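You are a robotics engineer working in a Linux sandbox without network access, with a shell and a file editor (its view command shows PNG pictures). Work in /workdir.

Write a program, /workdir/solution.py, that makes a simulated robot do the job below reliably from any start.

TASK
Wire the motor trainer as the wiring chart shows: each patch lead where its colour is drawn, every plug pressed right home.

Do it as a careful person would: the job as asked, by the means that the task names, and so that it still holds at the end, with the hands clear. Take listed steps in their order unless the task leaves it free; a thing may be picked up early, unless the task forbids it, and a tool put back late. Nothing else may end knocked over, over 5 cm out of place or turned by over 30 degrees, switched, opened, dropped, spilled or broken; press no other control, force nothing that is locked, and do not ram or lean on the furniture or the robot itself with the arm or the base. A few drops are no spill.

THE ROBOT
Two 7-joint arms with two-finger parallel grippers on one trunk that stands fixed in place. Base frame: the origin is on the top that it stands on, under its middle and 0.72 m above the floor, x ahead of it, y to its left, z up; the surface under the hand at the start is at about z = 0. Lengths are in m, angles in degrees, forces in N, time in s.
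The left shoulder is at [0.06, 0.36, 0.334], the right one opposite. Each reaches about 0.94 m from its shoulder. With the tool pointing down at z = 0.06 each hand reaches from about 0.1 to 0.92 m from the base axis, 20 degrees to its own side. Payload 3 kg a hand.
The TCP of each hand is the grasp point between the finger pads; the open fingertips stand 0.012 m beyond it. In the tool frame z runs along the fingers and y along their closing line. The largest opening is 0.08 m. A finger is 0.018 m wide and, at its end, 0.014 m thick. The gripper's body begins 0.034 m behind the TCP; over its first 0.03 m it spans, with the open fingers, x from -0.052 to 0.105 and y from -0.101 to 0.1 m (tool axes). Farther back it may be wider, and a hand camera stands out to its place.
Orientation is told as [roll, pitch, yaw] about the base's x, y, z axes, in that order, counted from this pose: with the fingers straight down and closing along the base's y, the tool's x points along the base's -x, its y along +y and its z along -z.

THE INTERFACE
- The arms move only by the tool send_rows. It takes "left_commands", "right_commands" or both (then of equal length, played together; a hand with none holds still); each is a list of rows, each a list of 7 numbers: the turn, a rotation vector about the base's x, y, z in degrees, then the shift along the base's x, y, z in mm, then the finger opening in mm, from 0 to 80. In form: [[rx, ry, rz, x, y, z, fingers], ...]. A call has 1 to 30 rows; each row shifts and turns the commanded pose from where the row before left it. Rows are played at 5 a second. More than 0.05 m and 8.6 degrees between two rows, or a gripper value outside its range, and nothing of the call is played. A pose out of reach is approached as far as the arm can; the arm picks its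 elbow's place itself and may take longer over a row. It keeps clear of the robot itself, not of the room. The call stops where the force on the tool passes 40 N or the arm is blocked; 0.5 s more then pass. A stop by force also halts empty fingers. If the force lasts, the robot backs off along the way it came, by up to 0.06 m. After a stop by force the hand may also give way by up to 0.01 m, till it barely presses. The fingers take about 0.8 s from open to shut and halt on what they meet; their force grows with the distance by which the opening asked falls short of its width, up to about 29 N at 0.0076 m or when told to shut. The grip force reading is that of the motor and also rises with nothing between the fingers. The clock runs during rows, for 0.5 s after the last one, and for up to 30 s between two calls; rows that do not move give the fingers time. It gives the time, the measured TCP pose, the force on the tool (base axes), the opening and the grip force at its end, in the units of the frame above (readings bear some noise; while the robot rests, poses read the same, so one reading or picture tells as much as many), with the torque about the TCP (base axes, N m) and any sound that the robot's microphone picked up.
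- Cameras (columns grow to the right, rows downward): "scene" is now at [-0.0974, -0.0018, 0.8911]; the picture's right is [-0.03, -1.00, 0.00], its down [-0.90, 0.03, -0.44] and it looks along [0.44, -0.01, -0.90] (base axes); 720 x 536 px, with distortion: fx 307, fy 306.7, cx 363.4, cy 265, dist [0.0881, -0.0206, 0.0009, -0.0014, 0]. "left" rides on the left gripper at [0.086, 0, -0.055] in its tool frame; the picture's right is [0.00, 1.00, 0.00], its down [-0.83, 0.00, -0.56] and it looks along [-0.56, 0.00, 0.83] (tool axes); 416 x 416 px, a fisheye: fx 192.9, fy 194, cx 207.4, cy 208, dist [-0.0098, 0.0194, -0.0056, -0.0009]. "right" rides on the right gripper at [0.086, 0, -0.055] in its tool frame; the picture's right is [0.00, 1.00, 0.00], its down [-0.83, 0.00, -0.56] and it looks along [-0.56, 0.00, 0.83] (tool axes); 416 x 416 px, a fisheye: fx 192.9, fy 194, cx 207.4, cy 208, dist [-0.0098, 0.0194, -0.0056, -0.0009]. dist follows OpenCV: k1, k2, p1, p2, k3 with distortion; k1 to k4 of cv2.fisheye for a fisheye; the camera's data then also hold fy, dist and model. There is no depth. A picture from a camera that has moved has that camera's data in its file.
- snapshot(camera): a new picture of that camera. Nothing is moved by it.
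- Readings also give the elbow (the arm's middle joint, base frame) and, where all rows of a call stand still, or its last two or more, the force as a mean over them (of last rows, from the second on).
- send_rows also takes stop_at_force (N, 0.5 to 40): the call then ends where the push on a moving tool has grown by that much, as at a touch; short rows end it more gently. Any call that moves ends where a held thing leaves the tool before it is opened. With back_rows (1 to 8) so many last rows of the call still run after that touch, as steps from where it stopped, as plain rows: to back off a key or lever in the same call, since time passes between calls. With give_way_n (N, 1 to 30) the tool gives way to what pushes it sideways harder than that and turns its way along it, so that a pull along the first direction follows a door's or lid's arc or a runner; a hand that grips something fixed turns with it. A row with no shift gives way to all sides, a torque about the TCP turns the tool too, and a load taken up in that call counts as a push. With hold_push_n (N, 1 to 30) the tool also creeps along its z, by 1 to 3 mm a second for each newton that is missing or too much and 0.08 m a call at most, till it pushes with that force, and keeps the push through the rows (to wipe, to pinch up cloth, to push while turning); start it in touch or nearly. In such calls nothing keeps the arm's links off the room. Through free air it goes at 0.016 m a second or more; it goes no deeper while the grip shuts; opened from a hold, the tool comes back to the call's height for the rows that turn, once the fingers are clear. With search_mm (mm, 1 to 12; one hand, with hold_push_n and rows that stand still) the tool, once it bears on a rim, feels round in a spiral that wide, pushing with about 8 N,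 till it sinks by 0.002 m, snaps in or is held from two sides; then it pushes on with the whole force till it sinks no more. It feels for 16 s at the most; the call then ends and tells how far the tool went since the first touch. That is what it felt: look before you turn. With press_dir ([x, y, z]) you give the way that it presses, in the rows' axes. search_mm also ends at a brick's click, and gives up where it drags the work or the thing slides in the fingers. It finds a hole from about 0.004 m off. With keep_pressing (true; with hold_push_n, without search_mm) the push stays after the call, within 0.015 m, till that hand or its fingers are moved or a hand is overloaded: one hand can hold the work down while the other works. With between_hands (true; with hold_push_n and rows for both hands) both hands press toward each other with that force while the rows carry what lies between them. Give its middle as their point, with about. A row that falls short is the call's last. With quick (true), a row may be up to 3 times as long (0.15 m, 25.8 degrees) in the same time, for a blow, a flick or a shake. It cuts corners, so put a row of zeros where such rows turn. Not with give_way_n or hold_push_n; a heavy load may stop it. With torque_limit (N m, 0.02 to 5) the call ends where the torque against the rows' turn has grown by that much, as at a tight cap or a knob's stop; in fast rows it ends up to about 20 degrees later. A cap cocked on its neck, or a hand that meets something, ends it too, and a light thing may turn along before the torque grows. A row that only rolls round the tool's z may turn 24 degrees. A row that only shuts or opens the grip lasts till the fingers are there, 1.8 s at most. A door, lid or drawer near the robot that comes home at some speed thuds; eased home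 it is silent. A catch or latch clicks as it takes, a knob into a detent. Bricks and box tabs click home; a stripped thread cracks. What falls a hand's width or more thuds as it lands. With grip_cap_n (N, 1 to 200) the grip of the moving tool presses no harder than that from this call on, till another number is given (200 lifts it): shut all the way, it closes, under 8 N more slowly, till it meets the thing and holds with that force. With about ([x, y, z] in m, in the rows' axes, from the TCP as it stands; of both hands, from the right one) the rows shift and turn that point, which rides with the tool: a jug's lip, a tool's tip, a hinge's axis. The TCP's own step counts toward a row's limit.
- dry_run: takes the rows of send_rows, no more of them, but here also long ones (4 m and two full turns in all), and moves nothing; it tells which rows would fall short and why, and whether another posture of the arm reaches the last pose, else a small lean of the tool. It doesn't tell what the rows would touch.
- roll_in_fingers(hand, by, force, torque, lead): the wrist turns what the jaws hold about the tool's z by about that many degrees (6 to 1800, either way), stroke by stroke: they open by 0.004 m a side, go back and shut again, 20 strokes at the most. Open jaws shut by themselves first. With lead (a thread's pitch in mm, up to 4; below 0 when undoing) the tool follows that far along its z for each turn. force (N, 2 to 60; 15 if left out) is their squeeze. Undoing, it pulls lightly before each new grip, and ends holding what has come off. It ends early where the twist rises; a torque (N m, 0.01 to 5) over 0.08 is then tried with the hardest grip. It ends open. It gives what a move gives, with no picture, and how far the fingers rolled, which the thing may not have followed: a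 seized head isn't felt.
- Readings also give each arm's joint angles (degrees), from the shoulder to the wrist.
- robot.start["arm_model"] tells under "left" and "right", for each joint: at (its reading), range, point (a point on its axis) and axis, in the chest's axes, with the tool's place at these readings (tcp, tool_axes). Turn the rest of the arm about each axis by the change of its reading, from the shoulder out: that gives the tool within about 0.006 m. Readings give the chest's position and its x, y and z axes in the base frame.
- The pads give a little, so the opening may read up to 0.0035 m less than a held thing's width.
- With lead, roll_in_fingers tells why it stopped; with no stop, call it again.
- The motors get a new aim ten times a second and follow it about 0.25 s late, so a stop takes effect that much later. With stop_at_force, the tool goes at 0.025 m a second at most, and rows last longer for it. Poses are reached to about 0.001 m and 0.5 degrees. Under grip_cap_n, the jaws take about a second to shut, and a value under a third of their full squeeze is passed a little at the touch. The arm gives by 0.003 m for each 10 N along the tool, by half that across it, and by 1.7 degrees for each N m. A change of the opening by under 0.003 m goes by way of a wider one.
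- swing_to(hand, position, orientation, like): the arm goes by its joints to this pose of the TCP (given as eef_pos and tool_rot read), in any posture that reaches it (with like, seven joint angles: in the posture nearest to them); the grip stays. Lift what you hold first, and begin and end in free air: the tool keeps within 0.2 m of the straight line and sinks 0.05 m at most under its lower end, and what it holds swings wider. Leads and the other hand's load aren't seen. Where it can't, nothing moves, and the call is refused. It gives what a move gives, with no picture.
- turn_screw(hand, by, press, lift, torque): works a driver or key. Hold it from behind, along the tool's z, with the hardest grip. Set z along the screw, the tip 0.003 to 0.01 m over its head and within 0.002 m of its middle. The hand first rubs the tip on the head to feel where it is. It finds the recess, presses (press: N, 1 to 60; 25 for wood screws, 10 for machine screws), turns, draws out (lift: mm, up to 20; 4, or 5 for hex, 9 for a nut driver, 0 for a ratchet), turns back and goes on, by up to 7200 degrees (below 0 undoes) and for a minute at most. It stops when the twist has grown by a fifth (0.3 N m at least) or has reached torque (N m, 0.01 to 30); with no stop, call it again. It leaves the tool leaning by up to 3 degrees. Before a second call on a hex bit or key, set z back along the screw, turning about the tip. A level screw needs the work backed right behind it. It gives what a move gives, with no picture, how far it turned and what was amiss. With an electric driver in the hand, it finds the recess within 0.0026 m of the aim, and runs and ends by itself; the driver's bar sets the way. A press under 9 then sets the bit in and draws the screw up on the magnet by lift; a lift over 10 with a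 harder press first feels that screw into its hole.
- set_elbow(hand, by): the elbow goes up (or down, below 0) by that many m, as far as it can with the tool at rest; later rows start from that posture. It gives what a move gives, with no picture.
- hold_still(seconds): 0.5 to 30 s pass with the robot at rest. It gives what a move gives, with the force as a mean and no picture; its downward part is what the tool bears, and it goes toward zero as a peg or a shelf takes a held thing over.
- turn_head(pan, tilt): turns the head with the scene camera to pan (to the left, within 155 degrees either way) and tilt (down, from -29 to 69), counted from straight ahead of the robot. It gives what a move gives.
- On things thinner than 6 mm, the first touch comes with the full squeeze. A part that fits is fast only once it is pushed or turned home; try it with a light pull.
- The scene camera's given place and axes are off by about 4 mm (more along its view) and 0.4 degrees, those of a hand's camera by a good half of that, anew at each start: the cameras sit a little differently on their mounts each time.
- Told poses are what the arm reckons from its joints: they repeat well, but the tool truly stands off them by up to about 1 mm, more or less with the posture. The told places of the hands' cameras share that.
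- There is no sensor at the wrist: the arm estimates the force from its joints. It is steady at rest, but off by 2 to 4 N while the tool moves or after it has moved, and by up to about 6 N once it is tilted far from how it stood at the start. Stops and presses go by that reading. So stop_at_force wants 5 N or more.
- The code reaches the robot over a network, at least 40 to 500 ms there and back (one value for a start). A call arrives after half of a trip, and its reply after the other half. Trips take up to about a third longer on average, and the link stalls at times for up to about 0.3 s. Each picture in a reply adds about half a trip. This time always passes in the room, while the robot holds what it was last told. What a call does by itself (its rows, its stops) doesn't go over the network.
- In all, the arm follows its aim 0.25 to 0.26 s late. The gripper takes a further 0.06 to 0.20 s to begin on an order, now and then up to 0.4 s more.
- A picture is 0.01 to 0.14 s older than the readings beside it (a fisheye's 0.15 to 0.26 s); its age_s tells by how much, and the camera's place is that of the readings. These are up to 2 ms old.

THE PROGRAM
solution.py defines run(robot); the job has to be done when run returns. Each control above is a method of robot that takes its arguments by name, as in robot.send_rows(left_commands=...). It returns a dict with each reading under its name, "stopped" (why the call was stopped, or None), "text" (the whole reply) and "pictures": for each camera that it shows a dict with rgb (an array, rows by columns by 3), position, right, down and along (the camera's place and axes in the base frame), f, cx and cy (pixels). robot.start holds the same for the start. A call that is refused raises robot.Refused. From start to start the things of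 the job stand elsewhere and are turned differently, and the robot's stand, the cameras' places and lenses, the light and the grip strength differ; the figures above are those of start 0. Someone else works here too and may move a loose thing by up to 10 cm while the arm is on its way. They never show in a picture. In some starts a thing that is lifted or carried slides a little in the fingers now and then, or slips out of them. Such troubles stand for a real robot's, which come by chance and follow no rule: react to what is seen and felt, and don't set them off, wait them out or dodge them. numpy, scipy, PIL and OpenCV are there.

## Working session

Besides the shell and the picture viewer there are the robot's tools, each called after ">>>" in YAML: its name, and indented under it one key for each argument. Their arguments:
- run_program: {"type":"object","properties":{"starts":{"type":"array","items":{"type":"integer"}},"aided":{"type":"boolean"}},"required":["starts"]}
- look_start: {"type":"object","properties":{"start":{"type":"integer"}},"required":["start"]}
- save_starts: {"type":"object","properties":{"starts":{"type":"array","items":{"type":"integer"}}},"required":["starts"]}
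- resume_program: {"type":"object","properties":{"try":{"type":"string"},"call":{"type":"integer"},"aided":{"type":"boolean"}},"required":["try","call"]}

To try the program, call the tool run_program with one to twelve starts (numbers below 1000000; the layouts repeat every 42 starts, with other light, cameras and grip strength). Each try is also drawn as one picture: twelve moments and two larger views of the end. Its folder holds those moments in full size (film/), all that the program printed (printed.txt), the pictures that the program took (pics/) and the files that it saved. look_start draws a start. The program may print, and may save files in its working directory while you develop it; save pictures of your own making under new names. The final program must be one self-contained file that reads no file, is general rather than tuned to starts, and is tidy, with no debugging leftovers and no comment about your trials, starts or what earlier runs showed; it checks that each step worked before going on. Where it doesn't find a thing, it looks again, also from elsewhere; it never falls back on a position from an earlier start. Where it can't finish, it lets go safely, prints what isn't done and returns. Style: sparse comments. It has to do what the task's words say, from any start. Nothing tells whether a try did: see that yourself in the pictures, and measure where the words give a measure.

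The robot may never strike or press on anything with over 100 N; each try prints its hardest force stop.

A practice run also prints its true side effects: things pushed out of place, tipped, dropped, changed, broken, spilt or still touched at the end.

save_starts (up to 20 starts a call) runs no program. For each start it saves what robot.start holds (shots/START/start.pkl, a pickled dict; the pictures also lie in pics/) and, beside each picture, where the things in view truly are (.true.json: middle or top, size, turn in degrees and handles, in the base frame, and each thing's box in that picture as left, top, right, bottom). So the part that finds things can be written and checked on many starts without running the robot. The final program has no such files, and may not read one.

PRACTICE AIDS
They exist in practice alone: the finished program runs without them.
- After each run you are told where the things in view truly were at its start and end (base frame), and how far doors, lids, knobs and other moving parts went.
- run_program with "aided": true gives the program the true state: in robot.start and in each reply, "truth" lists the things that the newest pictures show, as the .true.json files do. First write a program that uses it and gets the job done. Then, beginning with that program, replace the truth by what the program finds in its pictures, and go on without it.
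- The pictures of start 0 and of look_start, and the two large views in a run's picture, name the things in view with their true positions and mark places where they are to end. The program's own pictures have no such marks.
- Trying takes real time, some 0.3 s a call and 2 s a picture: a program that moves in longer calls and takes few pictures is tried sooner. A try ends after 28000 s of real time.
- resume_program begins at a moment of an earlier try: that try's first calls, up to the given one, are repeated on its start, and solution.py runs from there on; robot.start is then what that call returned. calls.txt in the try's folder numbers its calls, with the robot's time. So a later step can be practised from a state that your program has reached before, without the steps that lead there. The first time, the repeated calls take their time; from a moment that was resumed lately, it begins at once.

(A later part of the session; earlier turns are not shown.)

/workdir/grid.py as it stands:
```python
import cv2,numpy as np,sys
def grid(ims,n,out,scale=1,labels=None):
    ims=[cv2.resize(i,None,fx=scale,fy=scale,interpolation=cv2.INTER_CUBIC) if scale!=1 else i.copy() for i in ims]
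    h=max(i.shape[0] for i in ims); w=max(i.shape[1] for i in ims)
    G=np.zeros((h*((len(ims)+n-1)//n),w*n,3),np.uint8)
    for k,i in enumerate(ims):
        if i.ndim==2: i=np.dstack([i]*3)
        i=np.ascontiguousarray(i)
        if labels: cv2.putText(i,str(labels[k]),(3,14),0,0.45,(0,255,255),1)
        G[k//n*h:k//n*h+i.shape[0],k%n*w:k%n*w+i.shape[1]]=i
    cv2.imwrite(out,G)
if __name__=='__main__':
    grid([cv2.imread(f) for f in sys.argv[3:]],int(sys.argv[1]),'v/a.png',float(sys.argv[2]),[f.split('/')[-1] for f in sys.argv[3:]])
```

```bash
cd /workdir && sed -n 400,760p src/d_task.py; cat dev.py off.py lg.py tr.sh ed.py
```

```text
            p = p + Z * (0.002 - (ends[:, 2] - np.r_[[0] * 8, 0.002, RADIUS, RADIUS]).min())
            (q,), (cost,) = self.postures(hand, [(p, R)], gap=0.02, other=PARKED)
            height = max(self.pose(hand)[0][2] * (not tether), 0.12)
            descent = [(p + t * (height - p[2]) * Z, R) for t in (1, 0.75, 0.5, 0.25, 0)]
            q = self.lead_in(hand, descent, q, gap=0.02) if np.isfinite(cost) else None
            if q is not None and self.route(hand, q, floor=height - 0.05, **tether):
                self.swing(hand, q, floor=height - 0.05, **tether)
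                self.line(hand, p + 0.015 * Z, R)
                self.line(hand, p, stop_at_force=7)
                self.loose[colour].append(place)
                self.let_go(hand, 0.14)
                return
        raise Trouble(f"no place to lay the {colour} plug")

    def trail(self, colour, hand, socket):
        """Lets the hanging plug down beside the trainer and draws it straight on the way to the socket."""
        target, length = self.room.socket(socket) * [1, 1, 0], self.cord_length(colour)
        places = []
        for yaw, away in product(range(0, 360, 10), (0.19, 0.21, 0.23)):
            plug = Plug(target + away * heading(yaw) + RADIUS * Z, heading(yaw))
            way = target + SOCKET_TOP * Z + np.arange(0.01, 0.15, 0.02)[:, None] * plug.pin
            crowded = sum(ramp(norm(self.room.socket(name) - way).min(), 0.04, 0.015)
                          for name in NAMES if name != socket)
            near = ramp(self.room.trainer_distance(plug.at(-BODY - CONE)), 0.1, 0.04)
            if self.room.distance(plug.at(0.09)) > 0.03 and -0.4 < plug.at(0.07)[1] < 0.45:
                places.append((10 * (away - 0.19) + 1.5 * near + crowded, plug))
        for place in self.good_places(colour, places, ahead=0.07):
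            away = norm((place.face - target)[:2])
            low = np.sqrt(max((length - 0.04) ** 2 - away ** 2, 0.125 ** 2))
            steps = ((away + 0.065, self.hanging(colour)), (away + 0.065, length + 0.05), (away + 0.04, length - 0.06),
                     (away - 0.08, low), (0, low), (0, 0.136))
            for R, q in self.plan_insertion(hand, socket, place.pin):
                points = [target + d * place.pin + z * Z for d, z in steps]
                q = self.lead_in(hand, [(p, R) for p in points], q)
                if q is not None and self.route(hand, q, self.hanging(colour) - 0.06):
                    self.swing(hand, q, floor=self.hanging(colour) - 0.06)
                    self.check_hold(hand)
                    self.through(hand, points[1:], step=0.018)
                    self.loose[colour] = [place]
                    return R
        raise Trouble(f"no room to let the {colour} lead down")

    # Handing over

    def taking_pose(self, plug, R, roll, back=0.0):
        """The pose that takes a plug by its body, rolled about it from the side opposite to the tool R."""
        R = frame(plug.pin, turn(plug.pin, roll) @ R[:, 2]) @ turn(Y, -LEAN)
        return plug.at(-HOLD) - back * R[:, 2], R

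    def taking_roll(self, giver):
        """Crossed hands pass a plug most exactly, but not every grip leaves room for that."""
        own, other, rooms = hand_spheres(0.012), hand_spheres(0.026), {}
        for roll in (90, 50, 25):
            p, R = self.taking_pose(self.held[giver], np.eye(3), roll)
            apart = norm((p + other[:, :3] @ R.T)[:, None] - own[:, :3]) - other[:, 3:] - own[:, 3]
            rooms[roll] = min(apart[~FINGERS].min(), apart[:, ~FINGERS].min(), 0.009)
        return max(rooms, key=rooms.get)

    def plan_meeting(self, colour, giver):
        """Postures in which the giver shows the plug's rear end to the other hand."""
        taker, rng, tether = OTHER[giver], self.rng, self.tether(colour)
        length, held, roll = self.cord_length(colour), self.held[giver], self.taking_roll(giver)
        dip = 44 + 0.5 * np.degrees(np.arcsin(held.pin[2]))
        floor = 0.12 if tether else self.hanging(colour) - 0.08
        for _ in range(6):
            options = []
            while len(options) < 200:
                if tether:
                    face = tether["anchor"] + rng.uniform((-0.08, -0.14, 0.06), (0.16, 0.14, 0.15))
                else:
                    face = self.room.on_trainer((0, 0), floor + 0.06) + rng.uniform((0, -0.08, 0), (0.09, 0.08, 0.04))
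                way = turn(Z, (90 if giver == "left" else -90) + rng.uniform(-45, 45))
                way = way @ turn(Y, dip + rng.uniform(-13, 13)) @ turn(X, rng.uniform(-30, 30))
                plug = Plug(face, way[:, 0])
                if tether and norm(plug.at(-0.07) - tether["anchor"]) > length - 0.09:
                    continue
                give = min((holding(held, face, plug.pin, s * way[:, 1]) for s in (1, -1)), key=lambda pose: pose[1][2, 2])
                sign = rng.choice((1, -1))
                takes = [self.taking_pose(plug, give[1], sign * angle, back)
                         for angle, back in ((roll, 0), (roll, STANDOFF), (90, STANDOFF))]
                cost = 0.3 * takes[2][1][0, 0]
                for hand, (p, R) in ((giver, give), (taker, takes[0])):
                    wrist = p - 0.3 * R[:, 2]
                    cost += 15 * max(0.38 - norm(wrist - self.arms[hand].points[1]), 0) + 1 + R[2, 2]
                    cost += 20 * max(0.12 - self.room.distance(np.array([wrist, p - 0.07 * R[:, 2]])).min(), 0)
                options.append((cost, give, takes, sign))
            options = sorted(options, key=lambda option: option[0])[:45]
            Q, cost = self.postures(giver, [o[1] for o in options], other=PARKED)
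            Q2, cost2 = self.postures(taker, [o[2][0] for o in options], gap=0.026, other=False)
            cost += cost2 + [0.5 * o[0] for o in options]
            for i in np.argsort(cost)[:np.isfinite(cost).sum()]:
                _, (p, R), takes, sign = options[i]
                path, back = self.trace(taker, Q2[i], takes[1:]), self.follow(giver, Q[i], p - 0.06 * R[:, 2], R)
                if path is not None and back is not None and self.clearance(taker, path, 0.026, Q[i], True).min() > 0.008:
                    if self.route(giver, Q[i], floor, **tether):
                        return Q[i], floor, path[-1], sign * roll
        raise Trouble("no place for the hands to meet")

    def see_in_hand(self, view, colour, hand):
        """Where the plug sits in a hand that holds its pin. The pads keep it in the tool's middle plane."""
        held, (p, R) = self.held[hand], self.pose(hand)
        view.dark[:] = 0
        clues, across = [(view, view.likeness(colour))], np.cross(held.pin, Y)

        def unpack(x):
            U = np.cos(x[:, 2:]) * held.pin + np.sin(x[:, 2:]) * across
            return p + (held.at(0.01) + (x[:, :1] - 0.01) * U + x[:, 1:2] * np.cross(U, Y)) @ R.T, U @ R.T

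        for spread in np.array([(0.003, 0.003, 0.25), (0.004, 0.005, 1.2)]):
            def score(x, blur):
                return plug_evidence(clues, *unpack(x), blur)[0] - 0.01 * ((x / spread) ** 2).sum(1)

            x, _ = climb(lambda x: score(x, 0.002), np.zeros(3), spread, 6, 300)
            x, _ = climb(lambda x: score(x, 0), x, (0.001, 0.001, 0.08), 7, 80)
            F, U = unpack(x[None])
            total, most = plug_evidence(clues, F, U)
            note("in hand", x, total[0] / max(most[0], 0.3))
            if total[0] > 0.35 * max(most[0], 0.3):
                self.held[hand] = relative(Plug(F[0], U[0]), p, R)
                if abs(x[2]) > 0.45:
                    raise Trouble(f"the {colour} plug has turned in the fingers")
                return Plug(F[0], U[0])
        raise Trouble(f"the {colour} plug is not to be seen in the hand")

    def hand_over(self, colour, giver):
        taker = OTHER[giver]
        q, floor, ready, roll = self.plan_meeting(colour, giver)
        self.swing(giver, q, floor=floor, **self.tether(colour))
        self.check_hold(giver)
        self.grip(taker, 0.026)
        self.swing(taker, ready, floor=0.17)
        self.settle(taker)
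        self.check_hold(giver)
        plug = self.see_in_hand(self.look(taker), colour, giver)
        note("roll", roll)
        if abs(roll) < 90:
            self.line(taker, *self.taking_pose(plug, self.pose(giver)[1], roll, STANDOFF))
        p, R = self.taking_pose(plug, self.pose(giver)[1], roll)
        self.line(taker, p - 0.032 * R[:, 2], R)
        if self.line(taker, p, stop_at_force=8):
            raise Trouble("the hands met something")
        self.width[taker] = self.grip(taker, 0)
        if not 0.009 < self.width[taker] < 0.0128:
            raise Trouble(f"the {colour} plug was not taken over")
        self.held[taker] = UPRIGHT
        del self.held[giver]
        self.grip(giver, 0.022)
        self.shift(giver, -0.06 * self.aim[giver][1][:, 2])
        self.park(giver)
        self.check_hold(taker)

    # Plugging in

    def plan_insertion(self, hand, socket, cord=np.zeros(3)):
        """Turns of the tool that suit a socket, best first, each with the posture high over it."""
        poses = [holding(UPRIGHT, self.room.socket(socket), -Z, heading(yaw)) for yaw in range(0, 360, 15)]
        Q, cost = self.postures(hand, poses, gap=0.02, other=PARKED, skip=socket)
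        cost += [0.3 * R[:, 0] @ cord for _, R in poses]
        plans = [(poses[i][1], self.follow(hand, Q[i], poses[i][0] + 0.08 * Z, poses[i][1]))
                 for i in np.argsort(cost)[:min(np.isfinite(cost).sum(), 6)]]
        return [plan for plan in plans if plan[1] is not None]

    def press(self, hand, home):
        """Presses down until the plug bears, feeling for the hole if need be. Tells whether it snapped home."""
        self.line(hand, home - 0.011 * Z, stop_at_force=15)
        snapped, short = "snap" in self.now["text"], self.pose(hand)[0][2] - home[2]
        note("short", self.pose(hand)[0] - home, snapped)
        if short > 0.01:
            self.send(hand, [[0] * 7] * 3, hold_push_n=14, search_mm=5, press_dir=[0, 0, -1])
            self.aim[hand] = self.pose(hand)
            snapped, short = "snap" in self.now["text"], self.pose(hand)[0][2] - home[2]
        if short < 0.01 and not (snapped and short < 0.001):
            self.line(hand, np.r_[self.pose(hand)[0][:2], home[2] - 0.011], stop_at_force=15)
            note("short", self.pose(hand)[0] - home, self.now["text"].count("snap"))
        return snapped or "snap" in self.now["text"]

    def sweep(self, hand, socket, home, radius):
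        """Draws the held plug's pin round a socket to push cords off it."""
        over, R = home + (PIN + 0.0012) * Z, self.aim[hand][1]
        self.line(hand, np.r_[self.aim[hand][0][:2], over[2]])
        fingers, points = hand_spheres(0.011)[FINGERS], []
        for angle in range(0, 600, 20):
            ray = over + np.linspace(0, radius * min(angle / 200, 1), 12)[:, None] * heading(angle)
            free = self.room.distance(ray[:, None] + fingers[:, :3] @ R.T, socket) - fingers[:, 3]
            points.append(ray[max(np.cumprod(free.min(1) > 0.002).sum() - 1, 0)])
        self.through(hand, [*points, over + 0.003 * Z], step=0.008)

    def home(self, hand, socket, R):
        """Where the TCP stands when the plug that it holds is right home."""
        face = place_layout(self.trainer_for[hand])[NAMES.index(socket)]
        return np.r_[face[:2], SOCKET_TOP] - R @ UPRIGHT.face

    def go_over(self, hand, socket, **limits):
        for R, q in self.plan_insertion(hand, socket):
            if self.route(hand, q, **limits):
                self.swing(hand, q, **limits)
                return R
        raise Trouble(f"no room over socket {socket}")

    def insert(self, colour, hand, socket):
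        if self.seated(colour):
            R = self.go_over(hand, socket, floor=0.12, **self.tether(colour))
        else:
            R = self.trail(colour, hand, socket)
        home = self.home(hand, socket, R)
        self.check_hold(hand)
        self.line(hand, home + (PIN + 0.012) * Z, R, rest=1)
        self.look(hand)
        for radius in (0, 0.014, 0.022):
            self.check_hold(hand)
            if radius:
                self.sweep(hand, socket, home, radius)
                self.look(hand)
            if self.press(hand, home):
                self.room.filled[socket] = colour
                return self.let_go(hand, self.loop_height(colour))
        self.shift(hand, 0.07 * Z)
        raise Trouble(f"the {colour} plug did not go into socket {socket}")

    def take_seated(self, socket):
        """Grips the plug that stands in a socket. Returns the hand and where it has the plug home."""
        hands = [hand for hand in HANDS[::1 if SOCKETS[socket][1] > 0 else -1] if self.plan_insertion(hand, socket)]
        if not hands:
            raise Trouble(f"no room over socket {socket}")
        hand = hands[0]
        self.park(OTHER[hand])
        self.grip(hand, 0.02)
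        home = self.home(hand, socket, self.go_over(hand, socket, floor=0.17))
        self.line(hand, home + 0.04 * Z)
        self.line(hand, home + 0.002 * Z, stop_at_force=8)
        self.width[hand] = self.grip(hand, 0)
        if not 0.009 < self.width[hand] < 0.0165:
            raise Trouble(f"the plug in socket {socket} was missed")
        return hand, home

    def press_again(self, socket):
        hand, home = self.take_seated(socket)
        self.line(hand, home - 0.02 * Z, stop_at_force=15)
        self.let_go(hand, self.loop_height(self.room.filled[socket]))

    def lay_anew(self, colour):
        """Pulls out a lead's one seated plug and puts it in again, so that the other comes to lie elsewhere."""
        socket = self.seated(colour)[0]
        hand, _ = self.take_seated(socket)
        self.shift(hand, 0.03 * Z, step=0.005)
        del self.room.filled[socket]
        self.held[hand], self.loose[colour] = UPRIGHT, []
        self.rise(hand, self.hanging(colour))
        self.insert(colour, hand, socket)

    def loop_height(self, colour):
        """The height over which the fingers cannot catch in a plugged lead."""
        return 0.13 + self.cord_length(colour) / 2

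    def let_go(self, hand, height):
        self.held.pop(hand, None)
        self.aim[hand] = self.pose(hand)
        self.grip(hand, 0.02)
        self.shift(hand, 0.04 * Z)
        self.rise(hand, height)
        self.settle(hand)
        self.views = [self.look(hand)]

    # The whole job

    def seat_plug(self, colour):
        plugs = self.locate(colour)
        note(colour, [(p.face, p.pin, round(p.score, 2)) for p in plugs])
        free = [name for name in self.wiring[colour] if name not in self.room.filled]
        options = []
        for plug in plugs:
            socket = min(free, key=lambda name: norm(self.room.socket(name) - plug.face) - 3 * abs(SOCKETS[name][1]))
            grasp = self.plan_grasp(colour, plug, [hand for hand in HANDS if self.plan_insertion(OTHER[hand], socket)])
            options += [(grasp.cost, grasp, socket)] if grasp else []
        if min([np.inf] + [option[0] for option in options]) > 3:
            grasps = [self.plan_grasp(colour, plug, HANDS, towing=True) for plug in plugs]
            options += [(grasp.cost + 2, grasp, None) for grasp in grasps if grasp]
        cost, grasp, socket = min(options, key=lambda option: option[0], default=(np.inf, None, None))
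        note("cost", cost, socket)
        if self.seated(colour) and cost > 7:
            return self.lay_anew(colour)
        if grasp is None:
            raise Trouble(f"no {colour} plug can be taken")
        self.pick(colour, grasp, towing=socket is None)
        if socket is None:
            return self.put_down(colour, grasp.hand)
        self.hand_over(colour, grasp.hand)
        self.insert(colour, OTHER[grasp.hand], socket)

    def withdraw(self, hand):
        """Opens a hand, backs it away and parks it, as far as that can be done."""
        self.held.pop(hand, None)
        if self.parked(hand):
            return
        self.aim[hand] = p, R = self.pose(hand)
        if self.opening[hand] == 0:
            self.grip(hand, self.gap(hand) + 0.008)
        for way in (-R[:, 2], Z - R[:, 2], Z):
            q = self.follow(hand, self.joints(hand), p + 0.05 * unit(way), R)
            if q is not None and np.diff(self.clearance(hand, np.array([self.joints(hand), q])))[0] > -0.002:
                with suppress(Trouble):
                    self.shift(hand, 0.05 * unit(way))
                break
        for height in (0.26, 0.33, 0.4):
            with suppress(Trouble):
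                self.rise(hand, height)
                return self.park(hand)

    def recover(self, colour):
        """Frees the hands after a step has failed."""
        for hand in sorted(HANDS, key=lambda h: h in self.held):
            if hand in self.held and self.gap(hand) > 0.0012:
                self.aim[hand] = self.pose(hand)
                with suppress(Trouble):
                    self.put_down(colour, hand)
            self.withdraw(hand)
        self.views = []

    def urgency(self, colour):
        places = [plug.face for plug in self.loose[colour]]
        away = self.room.trainer_distance(np.array(places)).mean() if places else 0.5
        return away + 0.5 * ramp(self.overlaid(colour), 3, 12) - len(self.seated(colour)) + 0.3 * self.failures[colour]

    def attempt(self, colour, step, *arguments):
        try:
            step(*arguments)
        except Trouble as trouble:
            print(trouble)
            self.failures[colour] += 1
            self.recover(colour)

    def work(self):
        self.study()
        note(self.wiring, self.room.trainer, self.room.chart, {c: len(p) for c, p in self.loose.items()})
        pressed, checked = set(), False
        for _ in range(60):
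            todo = [colour for colour in COLOURS if len(self.seated(colour)) < 2 and self.failures[colour] < 5]
            if todo:
                note({c: (self.overlaid(c), round(float(self.urgency(c)), 2)) for c in todo})
                colour, checked = min(todo, key=self.urgency), False
                self.attempt(colour, self.seat_plug, colour)
            elif checked:
                break
            else:
                proud = [name for name in self.inspect() if name not in pressed]
                for name in proud:
                    self.attempt(self.room.filled[name], self.press_again, name)
                pressed, checked = pressed | set(proud), not proud
        for hand in HANDS:
            self.withdraw(hand)
        self.look("scene")
        for colour, names in self.wiring.items():
            if len(self.seated(colour)) < 2:
                print(f"Not done: the {colour} lead does not join {names[0]} and {names[1]}.")


def run(robot):
    Job(robot).work()


class Spy:
    """Development only: logs every call."""
    def __init__(self, robot):
        self.r = robot; self.start = robot.start; self.Refused = robot.Refused
        self.log = []; self.last = robot.start; self.n = 0; self.job = None; self.states = {}
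        self.out = open('trace.txt', 'w')
        import time; self.time = time; self.t0 = time.time()
    def note(self, *a):
        with np.printoptions(precision=4, suppress=True, linewidth=300, legacy='1.25'):
            print('[%d %.0fs %.0fr]' % (self.n, self.last.get('clock', 0), self.time.time() - self.t0), *a, file=self.out); self.out.flush()
    def keep(self):
        import pickle, zlib
        def plain(v):
            if isinstance(v, (Plug, Room, Arm, Camera)): return ('@', type(v).__name__, {k: plain(x) for k, x in v.__dict__.items() if k != 'grid'})
            if isinstance(v, dict): return {k: plain(x) for k, x in v.items() if k not in ('pictures', 'truth')}
            if isinstance(v, list): return [plain(x) for x in v]
            return v
        self.states[self.n] = zlib.compress(pickle.dumps({k: plain(v) for k, v in self.job.__dict__.items() if k not in ('robot', 'views')}))
    def __getattr__(self, name):
        def call(**k):
            import sys
            f = sys._getframe(1); names = []
            while f and f.f_code.co_name not in ('run', 'work'): names.append(f.f_code.co_name); f = f.f_back
            tag = '>'.join(n for n in names[::-1] if n not in ('seat_plug', 'look', 'send', 'look_from', 'shift', '_seat', 'wire'))
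            try: r = getattr(self.r, name)(**k)
            except self.Refused as e:
                self.keep(); self.note('REFUSED', name, tag, str(e)[:300], k if name == 'swing_to' else ''); raise
            self.n += 1
            if name == 'snapshot':
                self.keep()
                self.log.append((tag, k['camera'], dict(pictures=r['pictures'], n=self.n)))
                self.note('snap', len(self.log) - 1, k['camera'], tag)
            else:
                self.last = r
                h = k.get('hand') or ('left' if 'left_commands' in k else 'right')
                heard = [l for l in r['text'].split('\n') if 'heard' in l]
                self.note('   ', tag, h[0], r[h + '_eef_pos'], [round(a) for a in r[h + '_tool_rot']], 'F', r[h + '_ft_force'], 'gap', r[h + '_finger_gap'], *heard, (r['stopped'] or '')[:90], *[l[:200] for l in r['text'].split('\n') if 'short' in l or 'reach' in l])
            return r
        return call
    def save(self):
        import pickle
        self.keep()
        pickle.dump(self.log, open('log.pkl', 'wb')); pickle.dump(self.states, open('states.pkl', 'wb'))


def revive(blob):
    import pickle, zlib
    def back(v):
        if isinstance(v, tuple) and len(v) == 3 and isinstance(v[0], str) and v[0] == '@':
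            o = globals()[v[1]].__new__(globals()[v[1]]); o.__dict__.update(back(v[2]))
            if v[1] == 'Camera': o.grid = None
            return o
        if isinstance(v, dict): return {k: back(x) for k, x in v.items()}
        if isinstance(v, list): return [back(x) for x in v]
        return v
    d = back(pickle.loads(zlib.decompress(blob)))
    class R: start = dict(d['now'], arm_model=None)
    job = Job.__new__(Job)
    real = Mover.__init__; Mover.__init__ = lambda s, r: None
    Job.__init__(job, None); Mover.__init__ = real
    job.__dict__.update(d); job.views = []
    return job


RESUME = None
_seat0 = Job.seat_plug
def _seat(self, *a, **k):
    if isinstance(self.robot, Spy): self.robot.keep(); note('=====', *a)
    return _seat0(self, *a, **k)
Job.seat_plug = _seat
_trouble = Trouble.__init__
def _tr(self, *a):
    _trouble(self, *a)
    if 'SPY' in globals(): SPY.note('TROUBLE', *a); SPY.states.setdefault(SPY.n, None) or SPY.keep()
Trouble.__init__ = _tr
def run(robot):
    global note, SPY
    SPY = spy = Spy(robot); note = spy.note
    try:
        if RESUME:
            import base64
            spy.job = job = revive(base64.b64decode(RESUME[1])); job.robot = spy; spy.n = RESUME[0]
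            job.study = lambda: None
            job.study = type('S', (), {'__call__': lambda s: job.__dict__.pop('study')})()
        else: spy.job = job = Job(spy)
        job.work()
    except Exception:
        import traceback; spy.note(traceback.format_exc()); print(traceback.format_exc()[-300:])
    spy.save()
# offline access to a logged run: from off import *; job,view=at('runs/X',snap_index)
import pickle,numpy as np
exec(''.join(open('/workdir/'+f).read() for f in ('src/a_core.py','src/b_vision.py','src/c_motion.py','src/d_task.py','dev.py')))
note=lambda *a:print(*a)
np.set_printoptions(precision=4,suppress=True,linewidth=200,legacy='1.25')
_c={}
def load(run):
    if run not in _c: _c[run]=pickle.load(open(run+'/log.pkl','rb')),pickle.load(open(run+'/states.pkl','rb'))
    return _c[run]
def state(run,n):
    j=revive(load(run)[1][n]); j.robot=None; return j
def at(run,i):
    t,c,r=load(run)[0][i]; j=state(run,r['n']); return j,j.view_of(r['pictures'][c],c)
_st=state
def state(run,n):
    j=_st(run,n)
    for a in j.arms.values(): a.inward=-np.sign(a.points[0,1])
    return j
# lg.py "run:n1,n2.. run2:n.." ncols scale : first snapshot at or after each call number
import sys,pickle,numpy as np
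from grid import *
ims=[];lb=[]
for part in sys.argv[1].split():
    run,ns=part.split(':'); L=pickle.load(open('runs/'+run.replace('_','_start')+'/log.pkl','rb'))
    for n in ns.split(','):
        t,c,r=next((l for l in L if l[2]['n']>=int(n)),L[-1])[:3]; im=r['pictures'][c]['rgb'][...,::-1]
        if c=='scene': im=cv2.resize(im[60:340,220:500],(416,416),interpolation=cv2.INTER_CUBIC)
        ims.append(im); lb.append(f"{run} {r['n']} {t} {c[0]}")
grid(ims,int(sys.argv[2]) if len(sys.argv)>2 else 4,'v/a.png',float(sys.argv[3]) if len(sys.argv)>3 else 1,lb)
#!/bin/sh
# tr.sh RUN from to : compact trace
awk -v a=${2:-0} -v b=${3:-99999} '{n=substr($1,2)+0; if (substr($1,1,1)!="[" || (n>=a && n<=b)) print}' $1/trace.txt | grep -v -e 'settle' -e '>park>' -e '^  ' -e "^\[[^]]*\] {" | sed -e 's/ [0-9]*r\]/]/' -e 's/    */ /g' -e 's/array//g' -e 's/stopped in row.*hand): //' | cut -c1-${4:-170}
# helper: replace a whole method / text in src files
import re
def rep(f,old,new):
    s=open('src/'+f).read(); assert s.count(old)==1,(s.count(old),old); open('src/'+f,'w').write(s.replace(old,new))
def method(f,name,new):
    s=open('src/'+f).read(); m=re.search(r'^( *)def %s\('%name,s,re.M); ind=m.group(1)
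    e=re.compile(r'\n\n+(?= {0,%d}\S)'%len(ind)).search(s,m.end()); end=e.start()+1 if e else len(s)
    new=new.strip('\n')+'\n' if new.strip() else ''
    if not new: end=e.end()
    open('src/'+f,'w').write(s[:m.start()]+new+s[end:])
```

```bash
cd /workdir && for s in 10 23 27 16 8 2; do echo "== $s"; grep -e TROUBLE -e REFUSED -e ===== -e Traceback runs/021_start$s/trace.txt | sed -e 's/ [0-9]*r\]/]/' | cut -c1-110 | awk '{printf "%s | ", $0} END {print ""}' | sed -e 's/===== //g' -e 's/TROUBLE/!!/g'; done
```

```text
== 10
[38 60s] red | [76 125s] red | [85 139s] !! the fingers met something beside the red plug | [89 148s] red | [110 176s] red | [144 228s] blue | [185 301s] blue | [205 326s] blue | [243 382s] black | [283 454s] black | [318 508s] green | [327 525s] !! no room to take the green plug | [331 534s] yellow | [371 604s] yellow | [410 671s] orange | [419 684s] !! the left arm did not get where it was sent | [424 695s] green | [466 770s] green | [507 830s] orange | [512 838s] REFUSED swing_to attempt>pick>swing it found no way there; nothing moved {'hand': 'left', 'position | [513 840s] !! the left arm did not get where it was sent | [515 846s] orange | [520 854s] REFUSED swing_to attempt>pick>swing it found no way there; nothing moved {'hand': 'left', 'position | [521 856s] !! the left arm did not get where it was sent | [525 865s] orange | [531 876s] REFUSED swing_to attempt>pick>swing it found no way there; nothing moved {'hand': 'left', 'position | [532 878s] !! the left arm did not get where it was sent | [535 886s] orange | [539 894s] REFUSED swing_to attempt>pick>swing it found no way there; nothing moved {'hand': 'left', 'position | [540 896s] !! the left arm did not get where it was sent | [555 918s] Traceback (most recent call last): | 
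== 23
[38 70s] blue | [79 158s] blue | [116 227s] red | [157 315s] red | [166 332s] !! the fingers met something beside the red plug | [170 342s] red | [183 365s] !! no place to lay the red plug | [183 365s] !! no place to lay the red plug | [187 375s] red | [223 442s] green | [262 521s] green | [306 616s] black | [343 690s] black | [386 774s] orange | [425 859s] orange | [467 938s] yellow | [505 1014s] yellow | [552 1102s] Traceback (most recent call last): | 
== 27
[38 56s] red | [42 63s] REFUSED swing_to attempt>pick>swing it found no way there; nothing moved {'hand': 'right', 'position' | [43 64s] !! the right arm did not get where it was sent | [48 74s] blue | [52 81s] !! no blue plug can be taken | [56 89s] green | [80 126s] yellow | [88 144s] REFUSED swing_to attempt>pick>swing it found no way there; nothing moved {'hand': 'right', 'position | [89 150s] !! the right arm did not get where it was sent | [93 158s] black | [102 172s] !! the fingers met something beside the black plug | [103 174s] !! the right arm did not get where it was sent | [107 186s] green | [114 200s] REFUSED swing_to attempt>pick>swing it found no way there; nothing moved {'hand': 'left', 'position | [115 204s] !! the left arm did not get where it was sent | [115 204s] !! no free way for the left arm | [115 204s] !! no free way for the left arm | [115 204s] !! no free way for the left arm | [115 204s] orange | [115 204s] !! no free way for the left arm | [115 204s] !! no free way for the left arm | [115 204s] !! no free way for the left arm | [115 204s] !! no free way for the left arm | [115 204s] !! no free way for the left arm | [115 204s] !! no free way for the left arm | [115 204s] !! no free way for the left arm | [115 204s] !! no free way for the left arm | [115 204s] !! no free way for the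 left arm | [115 204s] !! no free way for the left arm | [115 204s] !! no orange plug can be taken | [115 204s] !! no free way for the left arm | [115 204s] !! no free way for the left arm | [115 204s] !! no free way for the left arm | [115 204s] red | [115 204s] !! no free way for the left arm | [115 204s] !! no free way for the left arm | [115 204s] !! no free way for the left arm | [115 204s] !! no free way for the left arm | [115 204s] !! no free way for the left arm | [115 204s] !! no free way for the left arm | [115 204s] !! no free way for the left arm | [115 204s] !! no free way for the left arm | [115 204s] !! no free way for the left arm | [115 204s] !! no free way for the left arm | [115 204s] !! no red plug can be taken | [115 204s] !! no free way for the left arm | [115 204s] !! no free way for the left arm | [115 204s] !! no free way for the left arm | [115 204s] blue | [115 204s] !! no free way for the left arm | [115 204s] !! no free way for the left arm | [115 204s] !! no free way for the left arm | [115 204s] !! no free way for the left arm | [115 204s] !! no free way for the left arm | [115 204s] !! no free way for the left arm | [115 204s] !! no free way for the left arm | [115 204s] !! no free way for the left arm | [115 204s] !! no free way for the left arm | [115 204s] !! no free way for the left arm | [115 204s] !! no blue plug can be taken | [115 204s] !! no free way for the left arm | [115 204s] !! no free way for the left arm | [115 204s] !! no free way for the left arm | [115 204s] black | [115 204s] !! no free way for the left arm | [115 204s] !! no free way for the left arm | [115 204s] !! no free way for the left arm | [115 204s] !! no free way for the left arm | [115 204s] !! no free way for the left arm | [115 204s] !! no free way for the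 left arm | [115 204s] !! no free way for the left arm | [115 204s] !! no free way for the left arm | [115 204s] !! no free way for the left arm | [115 204s] !! no free way for the left arm | [115 204s] !! no black plug can be taken | [115 204s] !! no free way for the left arm | [115 204s] !! no free way for the left arm | [115 204s] !! no free way for the left arm | [115 204s] yellow | [115 204s] !! no free way for the left arm | [115 204s] !! no free way for the left arm | [115 204s] !! no free way for the left arm | [115 204s] !! no free way for the left arm | [115 204s] !! no free way for the left arm | [115 204s] !! no free way for the left arm | [115 204s] !! no free way for the left arm | [115 204s] !! no free way for the left arm | [115 204s] !! no free way for the left arm | [115 204s] !! no free way for the left arm | [115 204s] !! no yellow plug can be taken | [115 204s] !! no free way for the left arm | [115 204s] !! no free way for the left arm | [115 204s] !! no free way for the left arm | [115 204s] green | [115 204s] !! no free way for the left arm | [115 204s] !! no free way for the left arm | [115 204s] !! no free way for the left arm | [115 204s] !! no free way for the left arm | [115 204s] !! no free way for the left arm | [115 204s] !! no free way for the left arm | [115 204s] !! no free way for the left arm | [115 204s] !! no free way for the left arm | [115 204s] !! no free way for the left arm | [115 204s] !! no free way for the left arm | [115 204s] !! no green plug can be taken | [115 204s] !! no free way for the left arm | [115 204s] !! no free way for the left arm | [115 204s] !! no free way for the left arm | [115 204s] orange | [115 204s] !! no free way for the left arm | [115 204s] !! no free way for the left arm | [115 204s] !! no free way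 for the left arm | [115 204s] !! no free way for the left arm | [115 204s] !! no free way for the left arm | [115 204s] !! no free way for the left arm | [115 204s] !! no free way for the left arm | [115 204s] !! no free way for the left arm | [115 204s] !! no free way for the left arm | [115 204s] !! no free way for the left arm | [115 204s] !! no orange plug can be taken | [115 204s] !! no free way for the left arm | [115 204s] !! no free way for the left arm | [115 204s] !! no free way for the left arm | [115 204s] red | [115 204s] !! no free way for the left arm | [115 204s] !! no free way for the left arm | [115 204s] !! no free way for the left arm | [115 204s] !! no free way for the left arm | [115 204s] !! no free way for the left arm | [115 204s] !! no free way for the left arm | [115 204s] !! no free way for the left arm | [115 204s] !! no free way for the left arm | [115 204s] !! no free way for the left arm | [115 204s] !! no free way for the left arm | [115 204s] !! no red plug can be taken | [115 204s] !! no free way for the left arm | [115 204s] !! no free way for the left arm | [115 204s] !! no free way for the left arm | [115 204s] yellow | [115 204s] !! no free way for the left arm | [115 204s] !! no free way for the left arm | [115 204s] !! no free way for the left arm | [115 204s] !! no free way for the left arm | [115 204s] !! no free way for the left arm | [115 204s] !! no free way for the left arm | [115 204s] !! no free way for the left arm | [115 204s] !! no free way for the left arm | [115 204s] !! no free way for the left arm | [115 204s] !! no free way for the left arm | [115 204s] !! no yellow plug can be taken | [115 204s] !! no free way for the left arm | [115 204s] !! no free way for the left arm | [115 204s] !! no free way for the left arm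 | [115 204s] green | [115 204s] !! no free way for the left arm | [115 204s] !! no free way for the left arm | [115 204s] !! no free way for the left arm | [115 204s] !! no free way for the left arm | [115 204s] !! no free way for the left arm | [115 204s] !! no free way for the left arm | [115 204s] !! no free way for the left arm | [115 204s] !! no free way for the left arm | [115 204s] !! no free way for the left arm | [115 204s] !! no free way for the left arm | [115 204s] !! no green plug can be taken | [115 204s] !! no free way for the left arm | [115 204s] !! no free way for the left arm | [115 204s] !! no free way for the left arm | [115 204s] blue | [115 204s] !! no free way for the left arm | [115 204s] !! no free way for the left arm | [115 204s] !! no free way for the left arm | [115 204s] !! no free way for the left arm | [115 204s] !! no free way for the left arm | [115 204s] !! no free way for the left arm | [115 204s] !! no free way for the left arm | [115 204s] !! no free way for the left arm | [115 204s] !! no free way for the left arm | [115 204s] !! no free way for the left arm | [115 204s] !! no blue plug can be taken | [115 204s] !! no free way for the left arm | [115 204s] !! no free way for the left arm | [115 204s] !! no free way for the left arm | [115 204s] orange | [115 204s] !! no free way for the left arm | [115 204s] !! no free way for the left arm | [115 204s] !! no free way for the left arm | [115 204s] !! no free way for the left arm | [115 204s] !! no free way for the left arm | [115 204s] !! no free way for the left arm | [115 204s] !! no free way for the left arm | [115 204s] !! no free way for the left arm | [115 204s] !! no free way for the left arm | [115 204s] !! no free way for the left arm | [115 204s] !! no orange plug can be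 taken | [115 204s] !! no free way for the left arm | [115 204s] !! no free way for the left arm | [115 204s] !! no free way for the left arm | [115 204s] black | [115 204s] !! no free way for the left arm | [115 204s] !! no free way for the left arm | [115 204s] !! no free way for the left arm | [115 204s] !! no free way for the left arm | [115 204s] !! no free way for the left arm | [115 204s] !! no free way for the left arm | [115 204s] !! no free way for the left arm | [115 204s] !! no free way for the left arm | [115 204s] !! no free way for the left arm | [115 204s] !! no free way for the left arm | [115 204s] !! no black plug can be taken | [115 204s] !! no free way for the left arm | [115 204s] !! no free way for the left arm | [115 204s] !! no free way for the left arm | [115 204s] red | [115 204s] !! no free way for the left arm | [115 204s] !! no free way for the left arm | [115 204s] !! no free way for the left arm | [115 204s] !! no free way for the left arm | [115 204s] !! no free way for the left arm | [115 204s] !! no free way for the left arm | [115 204s] !! no free way for the left arm | [115 204s] !! no free way for the left arm | [115 204s] !! no free way for the left arm | [115 204s] !! no free way for the left arm | [115 204s] !! no red plug can be taken | [115 204s] !! no free way for the left arm | [115 204s] !! no free way for the left arm | [115 204s] !! no free way for the left arm | [115 204s] yellow | [115 204s] !! no free way for the left arm | [115 204s] !! no free way for the left arm | [115 204s] !! no free way for the left arm | [115 204s] !! no free way for the left arm | [115 204s] !! no free way for the left arm | [115 204s] !! no free way for the left arm | [115 204s] !! no free way for the left arm | [115 204s] !! no free way for the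 left arm | [115 204s] !! no free way for the left arm | [115 204s] !! no free way for the left arm | [115 204s] !! no yellow plug can be taken | [115 204s] !! no free way for the left arm | [115 204s] !! no free way for the left arm | [115 204s] !! no free way for the left arm | [115 204s] green | [115 204s] !! no free way for the left arm | [115 204s] !! no free way for the left arm | [115 204s] !! no free way for the left arm | [115 204s] !! no free way for the left arm | [115 204s] !! no free way for the left arm | [115 204s] !! no free way for the left arm | [115 204s] !! no free way for the left arm | [115 204s] !! no free way for the left arm | [115 204s] !! no free way for the left arm | [115 204s] !! no free way for the left arm | [115 204s] !! no green plug can be taken | [115 204s] !! no free way for the left arm | [115 204s] !! no free way for the left arm | [115 204s] !! no free way for the left arm | [115 204s] blue | [115 204s] !! no free way for the left arm | [115 204s] !! no free way for the left arm | [115 204s] !! no free way for the left arm | [115 204s] !! no free way for the left arm | [115 204s] !! no free way for the left arm | [115 204s] !! no free way for the left arm | [115 204s] !! no free way for the left arm | [115 204s] !! no free way for the left arm | [115 204s] !! no free way for the left arm | [115 204s] !! no free way for the left arm | [115 204s] !! no blue plug can be taken | [115 204s] !! no free way for the left arm | [115 204s] !! no free way for the left arm | [115 204s] !! no free way for the left arm | [115 204s] orange | [115 204s] !! no free way for the left arm | [115 204s] !! no free way for the left arm | [115 204s] !! no free way for the left arm | [115 204s] !! no free way for the left arm | [115 204s] !! no free way for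 the left arm | [115 204s] !! no free way for the left arm | [115 204s] !! no free way for the left arm | [115 204s] !! no free way for the left arm | [115 204s] !! no free way for the left arm | [115 204s] !! no free way for the left arm | [115 204s] !! no orange plug can be taken | [115 204s] !! no free way for the left arm | [115 204s] !! no free way for the left arm | [115 204s] !! no free way for the left arm | [115 204s] black | [115 204s] !! no free way for the left arm | [115 204s] !! no free way for the left arm | [115 204s] !! no free way for the left arm | [115 204s] !! no free way for the left arm | [115 204s] !! no free way for the left arm | [115 204s] !! no free way for the left arm | [115 204s] !! no free way for the left arm | [115 204s] !! no free way for the left arm | [115 204s] !! no free way for the left arm | [115 204s] !! no free way for the left arm | [115 204s] !! no black plug can be taken | [115 204s] !! no free way for the left arm | [115 204s] !! no free way for the left arm | [115 204s] !! no free way for the left arm | [115 204s] red | [115 204s] !! no free way for the left arm | [115 204s] !! no free way for the left arm | [115 204s] !! no free way for the left arm | [115 204s] !! no free way for the left arm | [115 204s] !! no free way for the left arm | [115 204s] !! no free way for the left arm | [115 204s] !! no free way for the left arm | [115 204s] !! no free way for the left arm | [115 204s] !! no free way for the left arm | [115 204s] !! no free way for the left arm | [115 204s] !! no red plug can be taken | [115 204s] !! no free way for the left arm | [115 204s] !! no free way for the left arm | [115 204s] !! no free way for the left arm | [115 204s] yellow | [115 204s] !! no free way for the left arm | [115 204s] !! no free way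 for the left arm | [115 204s] !! no free way for the left arm | [115 204s] !! no free way for the left arm | [115 204s] !! no free way for the left arm | [115 204s] !! no free way for the left arm | [115 204s] !! no free way for the left arm | [115 204s] !! no free way for the left arm | [115 204s] !! no free way for the left arm | [115 204s] !! no free way for the left arm | [115 204s] !! no yellow plug can be taken | [115 204s] !! no free way for the left arm | [115 204s] !! no free way for the left arm | [115 204s] !! no free way for the left arm | [115 204s] green | [115 204s] !! no free way for the left arm | [115 204s] !! no free way for the left arm | [115 204s] !! no free way for the left arm | [115 204s] !! no free way for the left arm | [115 204s] !! no free way for the left arm | [115 204s] !! no free way for the left arm | [115 204s] !! no free way for the left arm | [115 204s] !! no free way for the left arm | [115 204s] !! no free way for the left arm | [115 204s] !! no free way for the left arm | [115 204s] !! no green plug can be taken | [115 204s] !! no free way for the left arm | [115 204s] !! no free way for the left arm | [115 204s] !! no free way for the left arm | [115 204s] blue | [115 204s] !! no free way for the left arm | [115 204s] !! no free way for the left arm | [115 204s] !! no free way for the left arm | [115 204s] !! no free way for the left arm | [115 204s] !! no free way for the left arm | [115 204s] !! no free way for the left arm | [115 204s] !! no free way for the left arm | [115 204s] !! no free way for the left arm | [115 204s] !! no free way for the left arm | [115 204s] !! no free way for the left arm | [115 204s] !! no blue plug can be taken | [115 204s] !! no free way for the left arm | [115 204s] !! no free way for the left arm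 | [115 204s] !! no free way for the left arm | [115 204s] orange | [115 204s] !! no free way for the left arm | [115 204s] !! no free way for the left arm | [115 204s] !! no free way for the left arm | [115 204s] !! no free way for the left arm | [115 204s] !! no free way for the left arm | [115 204s] !! no free way for the left arm | [115 204s] !! no free way for the left arm | [115 204s] !! no free way for the left arm | [115 204s] !! no free way for the left arm | [115 204s] !! no free way for the left arm | [115 204s] !! no orange plug can be taken | [115 204s] !! no free way for the left arm | [115 204s] !! no free way for the left arm | [115 204s] !! no free way for the left arm | [115 204s] black | [115 204s] !! no free way for the left arm | [115 204s] !! no free way for the left arm | [115 204s] !! no free way for the left arm | [115 204s] !! no free way for the left arm | [115 204s] !! no free way for the left arm | [115 204s] !! no free way for the left arm | [115 204s] !! no free way for the left arm | [115 204s] !! no free way for the left arm | [115 204s] !! no free way for the left arm | [115 204s] !! no free way for the left arm | [115 204s] !! no black plug can be taken | [115 204s] !! no free way for the left arm | [115 204s] !! no free way for the left arm | [115 204s] !! no free way for the left arm | [115 204s] !! no free way for the left arm | [115 204s] !! no free way for the left arm | [115 204s] !! no free way for the left arm | [115 204s] !! no free way for the left arm | [115 204s] !! no free way for the left arm | [115 204s] !! no free way for the left arm | 
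== 16
[6 16s] REFUSED send_rows study>measure_camera>settle 80.10000000000001 is not a number from 0 to 80  | [6 16s] !! 80.10000000000001 is not a number from 0 to 80 | [6 16s] Traceback (most recent call last): | Traceback (most recent call last): | 
== 8
[38 59s] black | [75 122s] black | [112 180s] red | [152 253s] red | [172 280s] red | [206 333s] blue | [243 396s] blue | [281 464s] green | [285 472s] REFUSED swing_to attempt>pick>swing it found no way there; nothing moved {'hand': 'left', 'position | [286 474s] !! the left arm did not get where it was sent | [289 481s] yellow | [299 497s] !! no room to take the yellow plug | [304 509s] orange | [344 588s] orange | [351 602s] !! no room to take the orange plug | [356 612s] orange | [394 675s] green | [402 692s] REFUSED swing_to attempt>pick>swing it found no way there; nothing moved {'hand': 'left', 'position | [403 694s] !! the left arm did not get where it was sent | [407 702s] yellow | [417 719s] !! no room to take the yellow plug | [422 729s] green | [427 737s] REFUSED swing_to attempt>pick>swing it found no way there; nothing moved {'hand': 'left', 'position | [428 740s] !! the left arm did not get where it was sent | [432 749s] yellow | [441 762s] !! no room to take the yellow plug | [446 773s] green | [451 782s] REFUSED swing_to attempt>pick>swing it found no way there; nothing moved {'hand': 'left', 'position | [452 784s] !! the left arm did not get where it was sent | [455 793s] yellow | [465 810s] !! the right arm did not get where it was sent | [470 821s] green | [474 828s] REFUSED swing_to attempt>pick>swing it found no way there; nothing moved {'hand': 'left', 'position | [475 831s] !! the left arm did not get where it was sent | [479 839s] yellow | [494 866s] REFUSED swing_to attempt>put_down>swing it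 found no way there; nothing moved {'hand': 'right', 'pos | [495 868s] !! the right arm did not get where it was sent | [495 868s] REFUSED swing_to attempt>recover>put_down>swing it found no way there; nothing moved {'hand': 'righ | [496 870s] !! the right arm did not get where it was sent | [511 893s] Traceback (most recent call last): | 
== 2
[38 58s] blue | [78 128s] blue | [113 181s] red | [155 257s] red | [190 311s] orange | [229 386s] orange | [266 447s] yellow | [306 515s] yellow | [328 552s] REFUSED swing_to attempt>hand_over>swing it found no way there; nothing moved {'hand': 'left', 'pos | [329 555s] !! the left arm did not get where it was sent | [340 572s] yellow | [379 628s] black | [416 691s] black | [454 750s] green | [472 777s] !! the green plug has turned in the fingers | [475 783s] !! no place to lay the green plug | [479 791s] green | [524 864s] !! the green plug has turned in the fingers | [527 870s] !! no place to lay the green plug | [531 878s] green | [557 920s] !! the green plug has turned in the fingers | [561 928s] !! no place to lay the green plug | [565 935s] green | [597 979s] !! no green plug can be taken | [601 988s] green | [639 1054s] green | [690 1132s] Traceback (most recent call last): | 
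```

```bash
cd /workdir && python3 lg.py "021_23:293,300,454,460 021_2:668,674" 3 1.0
```

```text
(no output)
```

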